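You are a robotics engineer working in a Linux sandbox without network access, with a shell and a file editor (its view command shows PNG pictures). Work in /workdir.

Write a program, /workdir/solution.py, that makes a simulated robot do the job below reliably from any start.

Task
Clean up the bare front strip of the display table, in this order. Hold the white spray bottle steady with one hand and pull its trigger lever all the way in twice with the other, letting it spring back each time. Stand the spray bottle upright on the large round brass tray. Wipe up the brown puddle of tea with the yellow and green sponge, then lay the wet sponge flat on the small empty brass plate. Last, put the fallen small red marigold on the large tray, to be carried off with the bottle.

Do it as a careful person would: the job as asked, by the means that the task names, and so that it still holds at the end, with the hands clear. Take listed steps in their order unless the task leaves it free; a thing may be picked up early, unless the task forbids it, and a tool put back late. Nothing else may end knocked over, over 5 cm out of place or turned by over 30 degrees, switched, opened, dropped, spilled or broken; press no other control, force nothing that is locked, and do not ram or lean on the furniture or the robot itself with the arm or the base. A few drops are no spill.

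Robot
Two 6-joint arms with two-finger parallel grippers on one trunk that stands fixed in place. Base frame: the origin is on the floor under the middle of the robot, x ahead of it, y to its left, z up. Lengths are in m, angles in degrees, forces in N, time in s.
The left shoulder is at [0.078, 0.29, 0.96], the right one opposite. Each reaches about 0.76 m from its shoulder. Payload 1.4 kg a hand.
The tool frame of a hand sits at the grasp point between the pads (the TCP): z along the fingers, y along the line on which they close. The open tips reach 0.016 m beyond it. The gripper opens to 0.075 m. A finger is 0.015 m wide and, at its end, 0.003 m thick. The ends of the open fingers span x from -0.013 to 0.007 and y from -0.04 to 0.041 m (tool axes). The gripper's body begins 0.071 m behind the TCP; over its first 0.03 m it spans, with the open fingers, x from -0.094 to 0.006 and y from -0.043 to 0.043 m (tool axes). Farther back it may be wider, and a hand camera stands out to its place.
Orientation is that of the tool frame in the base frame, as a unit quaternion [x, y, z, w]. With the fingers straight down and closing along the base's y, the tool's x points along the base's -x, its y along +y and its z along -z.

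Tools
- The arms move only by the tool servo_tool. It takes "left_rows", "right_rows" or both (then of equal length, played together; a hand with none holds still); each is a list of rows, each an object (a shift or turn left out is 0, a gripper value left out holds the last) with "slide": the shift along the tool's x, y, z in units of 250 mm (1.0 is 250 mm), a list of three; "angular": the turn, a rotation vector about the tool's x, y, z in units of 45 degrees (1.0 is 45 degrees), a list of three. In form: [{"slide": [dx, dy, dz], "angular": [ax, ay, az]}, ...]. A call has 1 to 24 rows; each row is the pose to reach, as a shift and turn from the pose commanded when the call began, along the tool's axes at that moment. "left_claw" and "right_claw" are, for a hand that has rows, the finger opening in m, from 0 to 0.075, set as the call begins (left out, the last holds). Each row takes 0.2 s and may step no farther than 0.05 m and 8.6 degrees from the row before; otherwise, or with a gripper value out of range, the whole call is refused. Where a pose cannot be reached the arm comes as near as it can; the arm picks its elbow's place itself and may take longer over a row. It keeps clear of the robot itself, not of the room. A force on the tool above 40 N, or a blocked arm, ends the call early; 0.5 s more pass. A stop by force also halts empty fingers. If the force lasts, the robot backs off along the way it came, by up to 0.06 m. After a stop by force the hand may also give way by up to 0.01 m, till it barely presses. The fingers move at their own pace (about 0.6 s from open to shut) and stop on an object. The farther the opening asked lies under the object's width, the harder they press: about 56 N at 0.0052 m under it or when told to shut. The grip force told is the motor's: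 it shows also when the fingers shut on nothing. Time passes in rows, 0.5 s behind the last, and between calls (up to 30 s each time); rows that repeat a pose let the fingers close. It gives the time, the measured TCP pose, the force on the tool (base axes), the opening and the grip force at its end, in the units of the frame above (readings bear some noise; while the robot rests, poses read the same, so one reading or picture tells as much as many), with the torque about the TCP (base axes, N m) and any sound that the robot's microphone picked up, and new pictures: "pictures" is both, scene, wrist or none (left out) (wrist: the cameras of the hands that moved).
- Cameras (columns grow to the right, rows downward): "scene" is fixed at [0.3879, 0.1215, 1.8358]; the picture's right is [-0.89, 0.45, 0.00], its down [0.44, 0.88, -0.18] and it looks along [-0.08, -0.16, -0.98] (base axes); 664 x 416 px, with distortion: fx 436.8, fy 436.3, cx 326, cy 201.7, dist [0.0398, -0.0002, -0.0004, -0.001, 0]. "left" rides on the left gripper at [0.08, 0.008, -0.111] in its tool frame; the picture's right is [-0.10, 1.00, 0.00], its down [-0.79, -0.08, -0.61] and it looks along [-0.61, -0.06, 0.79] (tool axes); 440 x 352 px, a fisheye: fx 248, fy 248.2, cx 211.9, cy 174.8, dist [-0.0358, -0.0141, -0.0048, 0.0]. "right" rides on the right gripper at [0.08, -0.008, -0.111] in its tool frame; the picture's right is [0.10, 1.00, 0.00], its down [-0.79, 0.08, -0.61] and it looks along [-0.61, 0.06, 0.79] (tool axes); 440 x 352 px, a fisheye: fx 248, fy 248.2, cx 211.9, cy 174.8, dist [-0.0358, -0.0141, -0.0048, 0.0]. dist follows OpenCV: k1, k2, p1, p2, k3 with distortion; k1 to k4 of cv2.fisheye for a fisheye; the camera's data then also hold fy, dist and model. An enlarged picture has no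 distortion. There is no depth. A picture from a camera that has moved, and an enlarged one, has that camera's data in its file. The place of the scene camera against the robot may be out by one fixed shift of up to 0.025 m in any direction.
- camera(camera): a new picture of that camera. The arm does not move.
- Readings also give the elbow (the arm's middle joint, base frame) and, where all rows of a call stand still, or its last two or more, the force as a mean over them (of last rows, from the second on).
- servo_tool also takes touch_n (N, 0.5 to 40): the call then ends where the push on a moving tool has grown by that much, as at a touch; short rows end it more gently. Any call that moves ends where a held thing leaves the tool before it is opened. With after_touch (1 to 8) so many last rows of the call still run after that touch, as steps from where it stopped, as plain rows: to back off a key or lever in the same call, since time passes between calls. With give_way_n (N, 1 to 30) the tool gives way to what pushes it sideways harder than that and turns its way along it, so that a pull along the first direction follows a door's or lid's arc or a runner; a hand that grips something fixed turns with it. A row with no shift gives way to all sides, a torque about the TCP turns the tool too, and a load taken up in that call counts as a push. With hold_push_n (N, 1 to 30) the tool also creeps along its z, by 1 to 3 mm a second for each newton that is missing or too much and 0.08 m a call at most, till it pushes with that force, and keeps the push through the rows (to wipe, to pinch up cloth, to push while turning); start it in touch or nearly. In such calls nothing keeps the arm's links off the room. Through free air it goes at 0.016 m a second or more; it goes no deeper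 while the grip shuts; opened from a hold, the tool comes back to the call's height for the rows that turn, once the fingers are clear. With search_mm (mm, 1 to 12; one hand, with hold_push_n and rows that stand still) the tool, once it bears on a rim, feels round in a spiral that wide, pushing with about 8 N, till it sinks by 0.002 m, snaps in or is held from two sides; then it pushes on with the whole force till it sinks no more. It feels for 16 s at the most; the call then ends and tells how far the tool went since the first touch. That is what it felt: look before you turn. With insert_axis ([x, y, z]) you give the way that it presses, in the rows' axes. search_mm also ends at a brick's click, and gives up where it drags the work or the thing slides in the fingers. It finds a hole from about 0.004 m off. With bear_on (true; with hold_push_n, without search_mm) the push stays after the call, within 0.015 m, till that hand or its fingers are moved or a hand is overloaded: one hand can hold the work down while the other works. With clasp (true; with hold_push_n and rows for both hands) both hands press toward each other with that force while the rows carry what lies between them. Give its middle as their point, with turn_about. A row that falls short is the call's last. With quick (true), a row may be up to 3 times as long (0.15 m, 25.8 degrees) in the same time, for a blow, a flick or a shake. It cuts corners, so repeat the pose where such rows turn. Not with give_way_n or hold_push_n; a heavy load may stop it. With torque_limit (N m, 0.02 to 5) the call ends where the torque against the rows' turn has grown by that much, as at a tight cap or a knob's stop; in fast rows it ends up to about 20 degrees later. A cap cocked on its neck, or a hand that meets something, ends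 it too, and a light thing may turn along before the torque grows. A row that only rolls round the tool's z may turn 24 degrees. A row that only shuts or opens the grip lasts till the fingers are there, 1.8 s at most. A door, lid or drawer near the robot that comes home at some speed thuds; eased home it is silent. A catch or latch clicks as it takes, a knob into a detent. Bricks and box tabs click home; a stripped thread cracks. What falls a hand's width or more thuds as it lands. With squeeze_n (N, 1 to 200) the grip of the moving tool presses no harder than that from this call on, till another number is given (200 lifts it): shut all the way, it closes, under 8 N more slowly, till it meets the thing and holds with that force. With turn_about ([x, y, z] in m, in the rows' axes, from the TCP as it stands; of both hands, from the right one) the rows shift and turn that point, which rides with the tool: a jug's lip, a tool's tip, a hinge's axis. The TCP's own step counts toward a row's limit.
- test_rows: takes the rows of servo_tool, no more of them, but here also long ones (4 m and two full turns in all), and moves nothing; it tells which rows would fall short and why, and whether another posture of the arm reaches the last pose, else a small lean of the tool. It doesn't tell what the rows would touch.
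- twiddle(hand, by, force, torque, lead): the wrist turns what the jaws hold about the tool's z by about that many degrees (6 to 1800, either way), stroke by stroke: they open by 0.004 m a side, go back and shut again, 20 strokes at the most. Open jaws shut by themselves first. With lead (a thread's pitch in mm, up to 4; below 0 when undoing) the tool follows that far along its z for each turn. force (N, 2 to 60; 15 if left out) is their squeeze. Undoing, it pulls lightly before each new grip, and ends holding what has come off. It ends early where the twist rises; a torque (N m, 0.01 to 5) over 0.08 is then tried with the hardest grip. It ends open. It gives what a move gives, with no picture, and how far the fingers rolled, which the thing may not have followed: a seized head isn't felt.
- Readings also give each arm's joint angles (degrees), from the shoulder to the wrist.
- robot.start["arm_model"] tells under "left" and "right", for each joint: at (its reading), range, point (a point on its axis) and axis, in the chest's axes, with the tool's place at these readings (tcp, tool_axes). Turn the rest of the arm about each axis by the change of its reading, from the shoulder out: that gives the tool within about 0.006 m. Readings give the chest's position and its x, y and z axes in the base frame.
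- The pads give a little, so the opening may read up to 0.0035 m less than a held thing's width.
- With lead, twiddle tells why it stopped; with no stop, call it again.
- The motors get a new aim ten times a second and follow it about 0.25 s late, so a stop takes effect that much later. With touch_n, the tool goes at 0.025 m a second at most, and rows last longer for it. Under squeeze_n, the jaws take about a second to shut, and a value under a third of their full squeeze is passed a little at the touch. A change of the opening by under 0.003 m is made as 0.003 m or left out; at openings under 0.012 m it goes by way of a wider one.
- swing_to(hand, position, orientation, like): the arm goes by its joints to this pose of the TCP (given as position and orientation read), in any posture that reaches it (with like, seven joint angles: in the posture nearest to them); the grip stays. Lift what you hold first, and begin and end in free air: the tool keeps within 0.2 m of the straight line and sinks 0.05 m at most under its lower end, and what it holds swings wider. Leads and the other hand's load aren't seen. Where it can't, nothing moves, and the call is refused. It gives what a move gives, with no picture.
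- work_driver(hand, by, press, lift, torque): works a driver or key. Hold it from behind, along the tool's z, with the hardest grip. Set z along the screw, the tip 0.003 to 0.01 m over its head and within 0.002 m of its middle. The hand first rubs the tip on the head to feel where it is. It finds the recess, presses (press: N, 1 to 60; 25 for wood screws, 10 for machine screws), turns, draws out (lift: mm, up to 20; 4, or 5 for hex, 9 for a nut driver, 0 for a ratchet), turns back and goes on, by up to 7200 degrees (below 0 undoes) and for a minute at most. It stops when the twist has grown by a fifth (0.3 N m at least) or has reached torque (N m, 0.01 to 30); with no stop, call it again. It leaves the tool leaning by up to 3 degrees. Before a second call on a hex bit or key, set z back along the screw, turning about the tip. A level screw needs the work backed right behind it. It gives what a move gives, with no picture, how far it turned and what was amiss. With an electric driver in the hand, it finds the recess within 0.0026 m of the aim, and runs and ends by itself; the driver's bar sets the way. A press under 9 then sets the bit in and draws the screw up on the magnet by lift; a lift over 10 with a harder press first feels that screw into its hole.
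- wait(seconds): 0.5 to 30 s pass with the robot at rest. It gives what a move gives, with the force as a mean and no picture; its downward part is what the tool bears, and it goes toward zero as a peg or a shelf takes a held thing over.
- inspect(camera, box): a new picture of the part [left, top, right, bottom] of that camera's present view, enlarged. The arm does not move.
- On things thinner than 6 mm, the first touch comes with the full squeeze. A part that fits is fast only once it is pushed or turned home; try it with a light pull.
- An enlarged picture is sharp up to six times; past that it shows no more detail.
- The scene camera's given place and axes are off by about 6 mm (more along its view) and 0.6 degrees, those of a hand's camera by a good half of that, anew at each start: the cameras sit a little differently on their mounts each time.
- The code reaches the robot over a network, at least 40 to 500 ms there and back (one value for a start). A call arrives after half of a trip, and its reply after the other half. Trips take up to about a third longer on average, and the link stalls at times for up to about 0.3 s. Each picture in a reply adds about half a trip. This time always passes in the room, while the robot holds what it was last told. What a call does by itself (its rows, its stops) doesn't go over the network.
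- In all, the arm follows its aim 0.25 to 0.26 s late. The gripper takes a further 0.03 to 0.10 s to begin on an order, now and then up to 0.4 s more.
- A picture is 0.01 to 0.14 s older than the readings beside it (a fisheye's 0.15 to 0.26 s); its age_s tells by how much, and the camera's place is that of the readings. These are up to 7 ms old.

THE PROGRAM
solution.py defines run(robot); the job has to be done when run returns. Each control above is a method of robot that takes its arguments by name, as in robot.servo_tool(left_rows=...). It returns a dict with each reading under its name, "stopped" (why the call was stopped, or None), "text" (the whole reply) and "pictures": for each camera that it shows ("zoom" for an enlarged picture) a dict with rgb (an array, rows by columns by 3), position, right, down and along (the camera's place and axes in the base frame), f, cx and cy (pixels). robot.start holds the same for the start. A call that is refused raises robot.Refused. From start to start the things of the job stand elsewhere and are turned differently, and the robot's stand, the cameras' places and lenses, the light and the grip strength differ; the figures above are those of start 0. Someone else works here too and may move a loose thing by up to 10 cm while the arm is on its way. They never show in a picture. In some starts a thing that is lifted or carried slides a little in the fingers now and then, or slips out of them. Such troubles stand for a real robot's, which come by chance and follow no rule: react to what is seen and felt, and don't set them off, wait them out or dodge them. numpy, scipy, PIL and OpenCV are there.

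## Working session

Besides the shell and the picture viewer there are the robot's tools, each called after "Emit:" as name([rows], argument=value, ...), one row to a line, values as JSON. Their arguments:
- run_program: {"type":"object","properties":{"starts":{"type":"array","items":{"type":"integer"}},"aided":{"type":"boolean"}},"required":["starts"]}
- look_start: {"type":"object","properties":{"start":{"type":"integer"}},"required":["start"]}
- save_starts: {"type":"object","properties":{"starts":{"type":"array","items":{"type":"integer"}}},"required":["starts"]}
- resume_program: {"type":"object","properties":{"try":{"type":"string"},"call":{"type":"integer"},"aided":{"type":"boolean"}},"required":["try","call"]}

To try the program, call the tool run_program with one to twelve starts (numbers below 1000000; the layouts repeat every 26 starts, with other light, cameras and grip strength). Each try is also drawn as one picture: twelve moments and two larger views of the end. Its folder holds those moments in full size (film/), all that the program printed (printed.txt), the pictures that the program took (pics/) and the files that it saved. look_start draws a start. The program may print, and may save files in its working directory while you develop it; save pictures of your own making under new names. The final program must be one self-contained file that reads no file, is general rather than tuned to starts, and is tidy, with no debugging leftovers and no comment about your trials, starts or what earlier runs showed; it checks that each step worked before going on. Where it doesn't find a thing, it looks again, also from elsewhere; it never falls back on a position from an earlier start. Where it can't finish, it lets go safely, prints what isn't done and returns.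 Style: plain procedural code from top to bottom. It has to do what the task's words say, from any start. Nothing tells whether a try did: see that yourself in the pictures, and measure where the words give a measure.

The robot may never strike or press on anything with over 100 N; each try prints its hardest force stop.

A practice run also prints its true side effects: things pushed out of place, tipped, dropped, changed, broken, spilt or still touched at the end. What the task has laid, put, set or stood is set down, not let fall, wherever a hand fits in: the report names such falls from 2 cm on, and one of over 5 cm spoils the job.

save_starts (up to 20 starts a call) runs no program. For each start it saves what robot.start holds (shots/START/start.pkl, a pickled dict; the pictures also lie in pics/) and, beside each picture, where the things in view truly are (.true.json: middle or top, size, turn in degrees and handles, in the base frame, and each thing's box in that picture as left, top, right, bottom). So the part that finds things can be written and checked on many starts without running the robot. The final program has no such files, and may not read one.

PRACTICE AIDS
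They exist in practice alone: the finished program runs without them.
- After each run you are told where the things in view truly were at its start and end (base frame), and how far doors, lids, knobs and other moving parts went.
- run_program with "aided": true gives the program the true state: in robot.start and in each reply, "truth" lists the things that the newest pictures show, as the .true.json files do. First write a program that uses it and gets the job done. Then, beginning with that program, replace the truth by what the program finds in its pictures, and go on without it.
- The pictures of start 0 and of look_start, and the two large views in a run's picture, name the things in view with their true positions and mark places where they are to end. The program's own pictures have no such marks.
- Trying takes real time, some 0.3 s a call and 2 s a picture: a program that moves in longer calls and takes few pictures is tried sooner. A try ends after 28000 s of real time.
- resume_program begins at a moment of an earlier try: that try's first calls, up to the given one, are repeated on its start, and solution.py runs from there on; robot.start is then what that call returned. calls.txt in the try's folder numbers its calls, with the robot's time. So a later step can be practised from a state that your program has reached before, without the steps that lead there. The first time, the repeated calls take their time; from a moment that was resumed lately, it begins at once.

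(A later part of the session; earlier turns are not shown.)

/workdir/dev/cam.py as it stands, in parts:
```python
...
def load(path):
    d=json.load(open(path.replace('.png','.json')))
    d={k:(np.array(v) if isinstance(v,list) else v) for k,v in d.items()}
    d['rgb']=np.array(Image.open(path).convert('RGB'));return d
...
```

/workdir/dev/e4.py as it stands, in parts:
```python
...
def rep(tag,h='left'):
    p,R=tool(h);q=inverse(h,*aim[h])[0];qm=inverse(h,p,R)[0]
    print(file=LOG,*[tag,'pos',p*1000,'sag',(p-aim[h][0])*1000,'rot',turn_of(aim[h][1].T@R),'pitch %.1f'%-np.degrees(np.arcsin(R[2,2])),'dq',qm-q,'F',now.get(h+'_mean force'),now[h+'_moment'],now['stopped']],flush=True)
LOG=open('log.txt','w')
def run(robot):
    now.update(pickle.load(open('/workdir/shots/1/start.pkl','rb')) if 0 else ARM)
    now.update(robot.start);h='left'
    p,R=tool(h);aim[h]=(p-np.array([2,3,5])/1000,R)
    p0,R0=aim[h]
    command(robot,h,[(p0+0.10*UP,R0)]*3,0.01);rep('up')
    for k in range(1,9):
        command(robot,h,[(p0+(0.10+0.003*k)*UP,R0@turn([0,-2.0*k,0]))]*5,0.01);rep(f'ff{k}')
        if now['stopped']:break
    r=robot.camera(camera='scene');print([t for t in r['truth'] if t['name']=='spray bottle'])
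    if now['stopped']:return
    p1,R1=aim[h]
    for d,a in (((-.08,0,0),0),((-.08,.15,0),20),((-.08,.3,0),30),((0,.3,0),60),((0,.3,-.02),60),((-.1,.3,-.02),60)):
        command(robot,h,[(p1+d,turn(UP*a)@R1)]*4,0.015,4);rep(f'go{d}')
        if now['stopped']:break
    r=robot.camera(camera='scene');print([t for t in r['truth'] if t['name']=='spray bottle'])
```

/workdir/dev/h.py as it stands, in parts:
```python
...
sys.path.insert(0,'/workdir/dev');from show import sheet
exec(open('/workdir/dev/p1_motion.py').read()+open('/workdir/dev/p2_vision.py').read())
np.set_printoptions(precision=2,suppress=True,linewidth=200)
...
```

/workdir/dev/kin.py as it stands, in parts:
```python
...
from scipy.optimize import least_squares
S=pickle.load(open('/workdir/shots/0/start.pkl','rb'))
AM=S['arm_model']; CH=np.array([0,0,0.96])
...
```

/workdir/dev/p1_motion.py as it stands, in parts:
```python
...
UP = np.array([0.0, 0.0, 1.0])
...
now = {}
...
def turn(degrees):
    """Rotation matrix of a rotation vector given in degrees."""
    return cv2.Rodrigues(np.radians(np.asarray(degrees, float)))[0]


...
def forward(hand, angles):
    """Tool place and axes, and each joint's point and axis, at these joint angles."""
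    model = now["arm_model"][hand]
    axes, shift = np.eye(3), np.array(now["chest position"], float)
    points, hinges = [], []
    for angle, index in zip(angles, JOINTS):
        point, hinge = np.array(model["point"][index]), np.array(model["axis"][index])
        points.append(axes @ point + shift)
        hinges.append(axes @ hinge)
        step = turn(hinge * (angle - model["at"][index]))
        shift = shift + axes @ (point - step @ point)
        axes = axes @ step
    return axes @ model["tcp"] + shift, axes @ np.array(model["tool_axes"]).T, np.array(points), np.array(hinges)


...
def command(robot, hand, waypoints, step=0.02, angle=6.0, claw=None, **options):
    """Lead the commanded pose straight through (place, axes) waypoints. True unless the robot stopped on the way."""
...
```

Emit:
resume_program(try="runs/009_start1", call=19, aided=true)

```text
start 1: the program ran to its end; ended at 60 s after 17 calls; force stops 0; side effects: mister is still touched; sponge was laid on the spill, not wiped over it; picture: runs/011_start1/film.png
truly, at the start (base frame, m): spray bottle middle [0.516, -0.032, 0.885], turned 122.0 degrees; spray bottle trigger middle [0.536, -0.063, 0.975], turned to -0.0 degrees (shut 0.0, open 20.0); large brass tray middle [0.445, 0.386, 0.76], turned -81.0 degrees; sponge middle [0.38, -0.042, 0.766]; empty brass plate middle [0.477, -0.212, 0.758], turned 128.0 degrees; red marigold middle [0.513, 0.09, 0.762], turned -176.0 degrees; clay dancer figurine middle [0.641, 0.387, 0.823], turned 2.0 degrees; carousel switch middle [0.674, -0.429, 0.802], turned to -0.0 degrees (shut 0.0, open 24.0); umbrella switch middle [0.674, -0.382, 0.802], turned to -0.0 degrees (shut 0.0, open 24.0); lights switch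 middle [0.675, -0.476, 0.802], turned to 24.0 degrees (shut 0.0, open 24.0); swing switch middle [0.674, -0.335, 0.802], turned to -0.0 degrees (shut 0.0, open 24.0); yellow sari doll middle [0.666, 0.051, 0.841], turned 90.0 degrees
truly, at the end (base frame, m): spray bottle middle [0.404, 0.257, 0.926], turned -180.0 degrees; large brass tray middle [0.445, 0.386, 0.76], turned -81.0 degrees; sponge middle [0.38, -0.042, 0.766]; empty brass plate middle [0.477, -0.212, 0.758], turned 128.0 degrees; red marigold middle [0.513, 0.09, 0.762], turned -176.0 degrees; clay dancer figurine middle [0.641, 0.387, 0.823], turned 2.0 degrees; yellow sari doll middle [0.666, 0.051, 0.841], turned 90.0 degrees
truly, parts that move: spray bottle trigger turns from 0 (shut) to 20 (open) degrees: -0 at the start, -0 to -0 on the way, -0 at the end; carousel switch turns from 0 (shut) to 24 (open) degrees: -0 at the start, -0 to -0 on the way, -0 at the end; umbrella switch turns from 0 (shut) to 24 (open) degrees: -0 at the start, -0 to -0 on the way, -0 at the end; lights switch turns from 0 (shut) to 24 (open) degrees: 24 at the start, 24 to 24 on the way, 24 at the end; swing switch turns from 0 (shut) to 24 (open) degrees: -0 at the start, -0 to -0 on the way, -0 at the end; canopy tassel turns from -60 (shut) to 60 (open) degrees: 0 at the start, 0 to 0 on the way, 0 at the end; canopy tassel turns from -60 (shut) to 60 (open) degrees: 0 at the start, 0 to 0 on the way, 0 at the end; rose-frocked doll rider turns from -70 (shut) to 70 (open) degrees: -0 at the start, -0 to -0 on the way, -0 at the end
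[{'name': 'spray bottle', 'centre': [0.505, -0.041, 0.917], 'size': [0.111, 0.058, 0.27], 'yaw': 125.0, 'tilt': 7, 'foot_top_z': [0.777, 1.057]}]
[{'name': 'spray bottle', 'centre': [0.404, 0.257, 0.926], 'size': [0.111, 0.058, 0.27], 'yaw': -180.0, 'tilt': 5, 'foot_top_z': [0.786, 1.066]}]
```

```bash
cd /workdir && cat runs/011_start1/log.txt
```

```text
up pos [ 515.1  -41.9 1059.3] sag [ -6.3  10.8 -49.6] rot [ 1.   8.5 -3.4] pitch 33.7 dq [-0.4  2.7  0.7  6.   0.4 -0.5] F [-8.4, 5.03, -11.89] [-0.29, -0.37, -0.04] None
ff1 pos [ 517.4  -43.  1049.1] sag [ -4.    9.7 -62.8] rot [ 0.7 10.3 -3.8] pitch 33.4 dq [-0.2  4.2  0.1  6.9  1.2 -0.7] F [6.7, -3.78, -5.04] [-0.22, -0.32, 0.02] None
ff2 pos [ 518.3  -43.5 1047. ] sag [ -3.1   9.2 -67.9] rot [ 0.7 11.1 -3.9] pitch 32.3 dq [-0.2  4.9 -0.6  7.8  1.3 -1. ] F [5.88, -3.55, -5.58] [-0.14, -0.29, 0.01] None
ff3 pos [ 518.3  -43.9 1046.8] sag [ -3.1   8.8 -71.1] rot [ 0.3 11.3 -4.2] pitch 30.4 dq [-0.1  4.6  0.3  7.3  1.6 -0.8] F [8.68, -5.49, -4.5] [-0.09, -0.3, 0.02] None
ff4 pos [ 517.6  -43.7 1047.5] sag [ -3.8   9.  -73.4] rot [ 0.2 11.8 -4.5] pitch 28.9 dq [-0.1  4.6  0.4  7.9  1.6 -0.8] F [8.9, -4.92, -4.78] [-0.06, -0.21, 0.0] None
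ff5 pos [ 517.8  -44.  1048.3] sag [ -3.6   8.7 -75.6] rot [ 0.2 12.3 -4.8] pitch 27.4 dq [-0.1  4.7  0.1  8.6  1.5 -0.9] F [5.82, -3.91, -6.2] [-0.03, -0.24, 0.03] None
ff6 pos [ 518.5  -44.3 1047.5] sag [ -2.9   8.4 -79.4] rot [-0.  12.6 -5. ] pitch 25.8 dq [-0.1  4.8  0.4  8.6  1.6 -1. ] F [8.18, -5.06, -5.41] [0.02, -0.24, 0.06] None
ff7 pos [ 518.5  -44.6 1050.1] sag [ -2.9   8.1 -79.8] rot [-0.5 12.6 -5.4] pitch 23.8 dq [-0.   4.5  0.7  8.7  1.9 -0.6] F [5.39, -3.8, -6.25] [0.01, -0.24, 0.04] None
ff8 pos [ 519.9  -44.7 1050.2] sag [ -1.5   8.  -82.7] rot [-0.7 13.  -5.4] pitch 22.2 dq [-0.   4.7  0.6  9.1  1.9 -0.9] F [7.43, -4.77, -6.07] [0.1, -0.19, 0.02] None
go(-0.08, 0, 0) pos [ 437.7  -41.8 1058. ] sag [ -3.7  10.9 -74.9] rot [-0.1 13.5 -4.6] pitch 22.7 dq [-0.5  4.   0.5  9.9  0.6 -0.6] F [6.07, -3.39, -5.56] [-0.01, -0.12, -0.06] None
go(-0.08, 0.15, 0) pos [ 433.8  103.2 1068.4] sag [ -7.6   5.9 -64.5] rot [ 0.2 13.1 -2.9] pitch 22.3 dq [-0.2  3.7  0.4  9.5  0.3 -0.6] F [6.04, -2.57, -5.13] [0.06, -0.22, -0.02] None
go(-0.08, 0.3, 0) pos [ 433.8  253.3 1075.9] sag [ -7.6   6.  -57. ] rot [-0.8 11.3 -5.6] pitch 20.5 dq [-0.1  3.2  0.7  9.2  2.  -1.1] F [2.21, -0.82, -8.85] [0.17, -0.19, 0.05] None
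go(0, 0.3, 0) pos [ 504.   250.6 1062.3] sag [-17.4   3.3 -70.6] rot [ 0.5 14.   2.9] pitch 23.2 dq [-0.5  2.2  1.9 10.2 -1.5  0.1] F [-5.57, 1.78, -10.85] [-0.05, -0.09, -0.02] None
go(0, 0.3, -0.02) pos [ 505.5  249.4 1051.2] sag [-15.9   2.1 -61.7] rot [ 0.4 13.   2.6] pitch 22.2 dq [-0.3  2.2  0.7 10.4 -1.2  0.2] F [-0.2, 0.22, -4.58] [-0.01, -0.07, -0.03] None
go(-0.1, 0.3, -0.02) pos [ 410.7  248.2 1056.7] sag [-10.7   0.9 -56.2] rot [ 0.6 12.4  3.5] pitch 21.6 dq [-0.4  3.1  0.3  9.6 -1.7  0.3] F [4.84, -0.2, -5.27] [-0.09, -0.13, -0.08] None
```

```bash
cd /workdir && tail -9 runs/009_start0/calls.txt | tr '\n' ';'; echo; sed -n '21,33p;63,67p' runs/009_start1/calls.txt | tr '\n' ';'; ls runs/009_start0 runs/009_start0/film | head -30
```

```text
19 32.1 s servo_tool;20 33.2 s servo_tool;21 34.4 s servo_tool;22 35.5 s servo_tool;23 36.6 s servo_tool;24 37.7 s servo_tool;25 41.0 s servo_tool;26 42.3 s servo_tool;27 44.0 s servo_tool;
21 26.7 s inspect;22 27.8 s servo_tool;23 28.9 s servo_tool;24 29.8 s servo_tool;25 30.7 s servo_tool;26 31.6 s servo_tool;27 32.4 s servo_tool;28 34.0 s servo_tool;29 34.9 s servo_tool;30 35.7 s servo_tool;31 36.6 s servo_tool;32 36.7 s camera;33 40.1 s servo_tool;63 73.2 s servo_tool;64 74.4 s servo_tool;65 75.8 s servo_tool;66 77.5 s servo_tool;67 79.6 s servo_tool;runs/009_start0:
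calls.txt
data.pkl
film
film.png
log.txt
pics
printed.txt
solution.py

runs/009_start0/film:
00_0s.png
01_7s.png
02_8s.png
03_9s.png
04_10s.png
05_18s.png
06_18s.png
07_23s.png
08_29s.png
09_35s.png
10_41s.png
11_44s.png
```

```bash
cd /workdir && python3 - <<'E'
import pickle
s=open('dev/e4.py').read()
s=s[:s.index("    command(robot,h,[(p0+0.10*UP")]+'''    def tr():
        r=robot.camera(camera='scene');print('   ',[(t['centre'],t['tilt'],t['yaw'],t['foot_top_z']) for t in r['truth'] if t['name']=='spray bottle'],file=LOG,flush=True)
    def down():
        command(robot,h,[(p0-0.006*UP,R0)],0.01,1.5);rep('down');tr()
    for ff,z,step,ang in ((0,.10,.015,3),(6,.105,.015,3),(10,.115,.015,3),(10,.115,.045,6),(13,.13,.045,6),(13,.13,.02,6)):
        command(robot,h,[(p0+z*UP,R0@turn([0,-ff,0]))]*3,step,ang);rep(f'up {ff} {z} {step}');tr()
        if not now['stopped']:
            command(robot,h,[(p0+.14*UP,R0@turn([0,-14,0]))]*6,.01,3);rep('  air');tr()
        down()
'''
open('dev/e5.py','w').write(s)
d=pickle.load(open('/workdir/shots/0/start.pkl','rb'))
open('/workdir/solution.py','w').write(open('/workdir/dev/p1_motion.py').read()+'\nARM='+repr({'arm_model':d['arm_model']})+s)
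E
```

```text
(no output)
```

Emit:
resume_program(try="runs/009_start0", call=16, aided=true)

```text
start 0: the program ran to its end; ended at 94 s after 36 calls; force stops 0; side effects: mister is still touched; sponge was laid on the spill, not wiped over it; picture: runs/012_start0/film.png
truly, at the start (base frame, m): spray bottle middle [0.498, -0.168, 0.885], turned -98.0 degrees; spray bottle trigger middle [0.503, -0.131, 0.975], turned to -0.0 degrees (shut 0.0, open 20.0); large brass tray middle [0.441, 0.246, 0.76], turned 166.0 degrees; sponge middle [0.392, -0.143, 0.766]; empty brass plate middle [0.41, -0.361, 0.758], turned -59.0 degrees; red marigold middle [0.413, 0.058, 0.762], turned -113.0 degrees; clay dancer figurine middle [0.641, 0.287, 0.823], turned 2.0 degrees; yellow sari doll middle [0.655, -0.049, 0.841], turned 90.0 degrees
truly, at the end (base frame, m): spray bottle middle [0.478, -0.166, 0.887], turned -94.0 degrees; spray bottle trigger middle [0.486, -0.133, 0.978], turned to -0.0 degrees (shut 0.0, open 20.0); large brass tray middle [0.441, 0.246, 0.76], turned 166.0 degrees; sponge middle [0.38, -0.141, 0.766]; empty brass plate middle [0.41, -0.361, 0.758], turned -59.0 degrees; red marigold middle [0.413, 0.058, 0.762], turned -113.0 degrees; yellow sari doll middle [0.655, -0.049, 0.841], turned 90.0 degrees; small potted plant middle [0.636, -0.264, 0.825], turned -90.0 degrees; swing switch middle [0.674, -0.435, 0.802], turned to -0.0 degrees (shut 0.0, open 24.0); rose-frocked doll rider middle [0.856, -0.072, 0.868], turned to -0.0 degrees (shut -70.0, open 70.0); umbrella switch middle [0.674, -0.482, 0.802], turned to -0.0 degrees (shut 0.0, open 24.0); blonde doll's right arm middle [0.86, -0.316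, 0.851], turned to 61.5 degrees (shut 0.0, open 130.0); blue-frocked doll rider middle [0.856, 0.009, 0.868], turned to -0.0 degrees (shut -70.0, open 70.0); blonde doll's left arm middle [0.84, -0.369, 0.841], turned to 6.0 degrees (shut 0.0, open 130.0); blonde doll middle [0.855, -0.353, 0.842], turned -126.0 degrees
truly, parts that move: spray bottle trigger turns from 0 (shut) to 20 (open) degrees: -0 at the start, -0 to -0 on the way, -0 at the end; rose-frocked doll rider turns from -70 (shut) to 70 (open) degrees: -0 at the start, -0 to -0 on the way, -0 at the end; blue-frocked doll rider turns from -70 (shut) to 70 (open) degrees: -0 at the start, -0 to -0 on the way, -0 at the end; umbrella ride canopy turns from 0 (shut) to 360 (open) degrees: -0 at the start, -0 to -0 on the way, -0 at the end; black-hatted doll rider turns from -70 (shut) to 70 (open) degrees: 0 at the start, 0 to 0 on the way, 0 at the end; floral-frocked doll rider turns from -70 (shut) to 70 (open) degrees: -0 at the start, -0 to -0 on the way, -0 at the end; swing switch turns from 0 (shut) to 24 (open) degrees: -0 at the start, -0 to -0 on the way, -0 at the end; umbrella switch turns from 0 (shut) to 24 (open) degrees: -0 at the start, -0 to -0 on the way, -0 at the end
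```

```bash
cd /workdir && cut -c1-230 runs/012_start0/log.txt
```

```text
up 0 0.1 0.015 pos [ 497.1 -170.3 1033.6] sag [  5.7   6.2 -79.7] rot [-0.6  5.2 -4.9] pitch 20.3 dq [-0.4 -2.2 17.  -6.   1.8 -1.9] F [-2.91, 2.49, 0.44] [-0.32, -0.31, -0.06] None
    [([0.483, -0.147, 0.893], 8, -90.0, [0.75, 1.035])]
  air pos [ 499.8 -176.6 1045.1] sag [   8.4   -0.1 -108.2] rot [-2.5  7.9 -8.9] pitch 9.1 dq [ 0.1  2.  12.3 -1.   2.9 -1.8] F [9.58, -7.41, -5.4] [0.13, -0.24, 0.05] None
    [([0.486, -0.188, 0.908], 11, -88.0, [0.766, 1.051])]
down pos [ 474.5 -181.5 1017.4] sag [-16.9  -5.   10.1] rot [ 3.6 -3.5 -2.3] pitch 11.4 dq [ 0.4 -1.8  4.2 -6.6 -4.1  5.8] F [9.58, -7.41, -5.4] [0.65, 0.82, 0.11] None
    [([0.47, -0.184, 0.887], 5, -94.0, [0.748, 1.026])]
up 6 0.105 0.015 pos [ 491.3 -170.8 1024.2] sag [ -0.1   5.7 -94.1] rot [-0.8  7.1 -7.1] pitch 16.2 dq [ 0.1 -2.  18.3 -5.3  2.5 -1.7] F [-2.02, 0.81, -7.84] [-0.12, -0.19, -0.03] None
    [([0.48, -0.162, 0.889], 8, -90.0, [0.749, 1.029])]
  air pos [ 500.5 -175.9 1036.3] sag [   9.1    0.6 -117. ] rot [-2.8  8.4 -9.5] pitch 9.6 dq [ 0.   2.2 13.3 -1.5  3.1 -1.9] F [10.51, -8.21, -6.56] [0.12, -0.23, 0.14] None
    [([0.485, -0.183, 0.899], 10, -87.0, [0.758, 1.04])]
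down pos [ 475.9 -180.7 1016.5] sag [-15.5  -4.2   9.2] rot [ 3.4 -3.6 -1.9] pitch 11.4 dq [ 0.2 -1.8  4.6 -7.  -4.1  5.4] F [10.51, -8.21, -6.56] [0.57, 0.73, 0.13] None
    [([0.472, -0.179, 0.886], 3, -94.0, [0.749, 1.023])]
up 10 0.115 0.015 pos [ 491.8 -171.9 1033.6] sag [  0.4   4.6 -94.7] rot [-1.2  7.  -7.4] pitch 12.1 dq [ 0.1  0.1 14.  -2.7  2.2 -1.8] F [-5.49, 3.39, -9.07] [-0.05, -0.26, -0.01] None
    [([0.48, -0.169, 0.898], 8, -89.0, [0.76, 1.036])]
  air pos [ 496.7 -174.5 1048.5] sag [   5.3    2.  -104.8] rot [-2.2  7.9 -8.8] pitch 9.1 dq [ 0.1  1.  13.3 -0.9  2.6 -2.1] F [-4.91, 2.61, -9.12] [0.07, -0.24, 0.11] None
    [([0.483, -0.179, 0.913], 9, -88.0, [0.773, 1.053])]
down pos [ 477.6 -176.9 1016.3] sag [-13.8  -0.4   9. ] rot [ 3.2 -3.5 -2.5] pitch 11.5 dq [-0.2 -2.   4.9 -6.8 -4.3  5.7] F [-4.91, 2.61, -9.12] [0.63, 0.82, 0.08] None
    [([0.475, -0.171, 0.886], 4, -94.0, [0.749, 1.023])]
up 10 0.115 0.045 pos [ 490.  -172.5 1042.9] sag [ -1.4   4.  -85.4] rot [-0.8  6.  -7.1] pitch 11.1 dq [ 0.1 -0.6 14.  -3.5  1.7 -0.9] F [-10.2, 6.65, -9.63] [-0.11, -0.22, -0.04] None
    [([0.479, -0.17, 0.908], 7, -90.0, [0.77, 1.046])]
  air pos [ 495.9 -174.7 1052.9] sag [   4.5    1.8 -100.4] rot [-2.3  7.7 -8.2] pitch 8.9 dq [ 0.2  0.5 13.5 -1.   2.8 -2.2] F [-5.28, 2.83, -8.27] [0.1, -0.19, 0.1] None
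    [([0.483, -0.177, 0.917], 9, -88.0, [0.778, 1.056])]
down pos [ 478.6 -175.3 1016. ] sag [-12.8   1.2   8.7] rot [ 3.3 -3.2 -2.5] pitch 11.7 dq [-0.4 -1.9  4.4 -5.9 -4.4  5.1] F [-5.28, 2.83, -8.27] [0.5, 0.67, 0.03] None
    [([0.477, -0.168, 0.886], 4, -94.0, [0.749, 1.024])]
up 13 0.13 0.045 pos [ 491.8 -173.3 1047.6] sag [  0.4   3.2 -95.7] rot [-1.3  7.2 -7.9] pitch 9.3 dq [ 0.1  0.3 13.3 -1.3  1.9 -2. ] F [-9.43, 6.34, -9.95] [0.0, -0.25, 0.01] None
    [([0.48, -0.173, 0.912], 8, -89.0, [0.774, 1.051])]
  air pos [ 495.7 -174.6 1057.8] sag [  4.3   1.9 -95.5] rot [-2.   7.1 -7.9] pitch 8.3 dq [ 0.1  0.3 13.3 -1.5  2.3 -1.9] F [-0.89, 0.51, -6.63] [0.05, -0.19, -0.01] None
    [([0.484, -0.177, 0.922], 8, -88.0, [0.783, 1.061])]
down pos [ 478.8 -174.1 1016.7] sag [-12.6   2.4   9.4] rot [ 3.7 -3.4 -2.7] pitch 11.5 dq [-0.6 -1.9  4.3 -5.9 -5.   5.4] F [-0.89, 0.51, -6.63] [0.41, 0.79, 0.01] None
    [([0.477, -0.166, 0.886], 4, -94.0, [0.749, 1.024])]
up 13 0.13 0.02 pos [ 493.  -173.7 1049.3] sag [  1.6   2.8 -94. ] rot [-1.5  7.  -7.7] pitch 9.1 dq [ 0.1  0.4 13.  -1.6  2.1 -1.9] F [-4.42, 2.5, -7.93] [0.03, -0.21, 0.05] None
    [([0.481, -0.173, 0.914], 8, -89.0, [0.776, 1.052])]
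  air pos [ 494.3 -173.7 1056.5] sag [  2.9   2.8 -96.8] rot [-1.9  7.2 -8. ] pitch 8.4 dq [ 0.1 -0.1 14.1 -1.7  2.2 -2. ] F [-9.68, 6.21, -9.99] [0.02, -0.26, 0.03] None
    [([0.482, -0.175, 0.921], 8, -89.0, [0.782, 1.059])]
down pos [ 478.9 -175.1 1016.3] sag [-12.5   1.4   9. ] rot [ 3.2 -3.1 -2.2] pitch 11.8 dq [-0.4 -2.   4.4 -5.7 -4.3  4.8] F [-9.68, 6.21, -9.99] [0.47, 0.77, 0.02] None
    [([0.478, -0.166, 0.887], 4, -94.0, [0.748, 1.025])]
```

```bash
cd /workdir; ls; ls dev; cat dev/build.sh; cat dev/p1_motion.py
```

```text
__pycache__
dev
pics
runs
shots
solution.py
start0
base.py
build.sh
calib.py
cam.py
col.py
collect.py
e1.py
e2.py
e3.py
e4.py
e5.py
h.py
kin.py
m0.png
m1.png
m2.png
m3.png
m4.png
mont.py
p1_motion.py
p2_vision.py
p3_task.py
p4_dev.py
reach.py
show.py
t1.py
t2.py
t3.py
t4.py
t5.py
tab.py
v.png
w.png
#!/bin/bash
# dev build (with logging); "final" strips note(...) lines and the logging wrapper
cd /workdir
if [ "$1" = final ]; then cat dev/p1_motion.py dev/p2_vision.py dev/p3_task.py | grep -v '^ *note(' > solution.py
else cat dev/p1_motion.py dev/p2_vision.py dev/p3_task.py dev/p4_dev.py > solution.py; fi
python3 -m py_compile solution.py && wc -l solution.py
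import cv2
import numpy as np
from scipy import ndimage
from scipy.optimize import minimize
from scipy.spatial.transform import Rotation

UP = np.array([0.0, 0.0, 1.0])
SIDE = {"left": 1.0, "right": -1.0}
JOINTS = [0, 1, 3, 4, 5, 6]
ORANGE, WHITE, LABEL = (255, 0, 0), (0, 255, 0), (0, 0, 255)
TABLE = 0.75
STRIP = 0.30
COLLAR = 0.219
SPONGE = (0.09, 0.06, 0.032)
TRAY, PLATE = (0.115, 0.02), (0.072, 0.016)

now = {}
aim = {}
room = {}


def heading(azimuth):
    return np.array([np.cos(np.radians(azimuth)), np.sin(np.radians(azimuth)), 0.0])


def azimuth_of(vector):
    return np.degrees(np.arctan2(vector[1], vector[0]))


def wrap(angle, period=360.0):
    return (angle + period / 2) % period - period / 2


def turn(degrees):
    """Rotation matrix of a rotation vector given in degrees."""
    return cv2.Rodrigues(np.radians(np.asarray(degrees, float)))[0]


def turn_of(matrix):
    return Rotation.from_matrix(matrix).as_rotvec(degrees=True)


def attitude(azimuth, pitch):
    """Tool axes with the fingers pointing to `azimuth`, `pitch` below level, closing sideways."""
    along = heading(azimuth) * np.cos(np.radians(pitch)) - UP * np.sin(np.radians(pitch))
    across = heading(azimuth + 90)
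    return np.column_stack([np.cross(across, along), across, along])


def tool(hand):
    return np.array(now[hand + "_position"]), Rotation.from_quat(now[hand + "_orientation"]).as_matrix()


def joints(hand):
    return np.array(now[hand + "_joint angles"])[JOINTS]


def gap(hand):
    return now[hand + "_finger_gap"]


def forward(hand, angles):
    """Tool place and axes, and each joint's point and axis, at these joint angles."""
    model = now["arm_model"][hand]
    axes, shift = np.eye(3), np.array(now["chest position"], float)
    points, hinges = [], []
    for angle, index in zip(angles, JOINTS):
        point, hinge = np.array(model["point"][index]), np.array(model["axis"][index])
        points.append(axes @ point + shift)
        hinges.append(axes @ hinge)
        step = turn(hinge * (angle - model["at"][index]))
        shift = shift + axes @ (point - step @ point)
        axes = axes @ step
    return axes @ model["tcp"] + shift, axes @ np.array(model["tool_axes"]).T, np.array(points), np.array(hinges)


def shoulder(hand):
    return np.array(now["arm_model"][hand]["point"][0]) * [1, 1, 0]


def outward(hand, place):
    return azimuth_of(np.asarray(place) - shoulder(hand))


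def inverse(hand, place, axes):
    """Joint angles for a pose, and the degrees left to the nearest joint limit (below 0: out of reach)."""
    low, high = np.array(now["arm_model"][hand]["range"])[JOINTS].T
    angles = np.array([-SIDE[hand] * outward(hand, place - 0.15 * axes[:, 2]), 30, 80, 20, 90, 0.0])
    for _ in range(40):
        at, at_axes, points, hinges = forward(hand, angles)
        error = np.r_[place - at, 0.2 * np.radians(turn_of(axes @ at_axes.T))]
        if np.linalg.norm(error) < 3e-4:
            straight_elbow = (angles[2] - 25) / 2
            return angles, min((angles - low).min(), (high - angles).min(), straight_elbow)
        jacobian = np.vstack([np.cross(hinges, at - points).T, 0.2 * hinges.T])
        step = np.degrees(jacobian.T @ np.linalg.solve(jacobian @ jacobian.T + 1e-4 * np.eye(6), error))
        angles = np.clip(angles + step * min(1, 25 / np.abs(step).max()), low, high)
    return angles, -5 - 500 * np.linalg.norm(error)


def leeway(hand, place, axes):
    return inverse(hand, place, axes)[1]


def line(start, end, step, angle):
    shift, twist = end[0] - start[0], turn_of(start[1].T @ end[1])
    count = int(max(1, np.ceil(np.linalg.norm(shift) / step), np.ceil(np.linalg.norm(twist) / angle)))
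    return [(start[0] + shift * part, start[1] @ turn(twist * part)) for part in np.arange(1, count + 1) / count]


def command(robot, hand, waypoints, step=0.02, angle=6.0, claw=None, **options):
    """Lead the commanded pose straight through (place, axes) waypoints. True unless the robot stopped on the way."""
    poses = []
    for start, end in zip([aim[hand], *waypoints], waypoints):
        poses += line(start, end, step, angle)
    if claw is not None:
        options[hand + "_claw"] = claw
    for first in range(0, len(poses), 24):
        batch, (origin, frame) = poses[first:first + 24], aim[hand]
        options[hand + "_rows"] = [{"slide": (frame.T @ (place - origin) / 0.25).tolist(),
                                    "angular": (turn_of(frame.T @ axes) / 45).tolist()} for place, axes in batch]
        now.update({"heard": None, **robot.servo_tool(**options)})
        if now["stopped"]:
            aim[hand] = tool(hand)
            return False
        aim[hand] = batch[-1]
    return True


def move(robot, hand, place, axes=None, **options):
    """Move by what lies between the measured pose and the goal, so that a steady sag is carried along."""
    at, at_axes = tool(hand)
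    goal_axes = aim[hand][1] if axes is None else axes @ at_axes.T @ aim[hand][1]
    return command(robot, hand, [(aim[hand][0] + place - at, goal_axes)], **options)


def settle(robot, hand, place, axes, within=0.002, tries=4, step=0.015, **options):
    """Move, then correct what joint friction and the load have left over."""
    for _ in range(tries):
        if not move(robot, hand, place, axes, step=step, **options):
            return False
        if np.linalg.norm(tool(hand)[0] - place) < within:
            break
    return np.linalg.norm(tool(hand)[0] - place) < 0.02


def grip(robot, hand, opening, rows=5, **options):
    return command(robot, hand, [aim[hand]] * rows, claw=opening, **options)


def sweep(robot, hand, waypoints, **options):
    """Move through joint-space waypoints."""
    angles = joints(hand)
    poses = [forward(hand, angles)[:2]]
    for target in waypoints:
        fine = [forward(hand, angles + (target - angles) * part)[:2] for part in np.linspace(0, 1, 121)]
        for before, pose in zip(fine, fine[1:]):
            if np.linalg.norm(pose[0] - poses[-1][0]) > 0.04 or np.linalg.norm(turn_of(poses[-1][1].T @ pose[1])) > 8:
                poses.append(before)
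        poses.append(fine[-1])
        angles = target
    return command(robot, hand, poses[1:], 0.042, 8.2, **options)


def folded(hand, azimuth):
    """Joint angles with the hand drawn in and high, clear of all that stands on the table."""
    return inverse(hand, shoulder(hand) + 0.21 * heading(azimuth) + 1.07 * UP, attitude(azimuth, 60))[0]


def fold_to(robot, hand, azimuth, beyond=(), **options):
    facing = -SIDE[hand] * joints(hand)[0]
    return sweep(robot, hand, [folded(hand, facing), folded(hand, azimuth), *beyond], **options)


def park(robot, hand):
    return fold_to(robot, hand, 65 * SIDE[hand])


def reach(robot, hand, place, axes, rise, **options):
    """Draw the arm in, swing it round and come down to the pose from `rise` above it."""
    angles = inverse(hand, place, axes)[0]
    above = inverse(hand, place + rise * UP, axes)[0]
    return fold_to(robot, hand, -SIDE[hand] * angles[0], [above, angles], **options)
```

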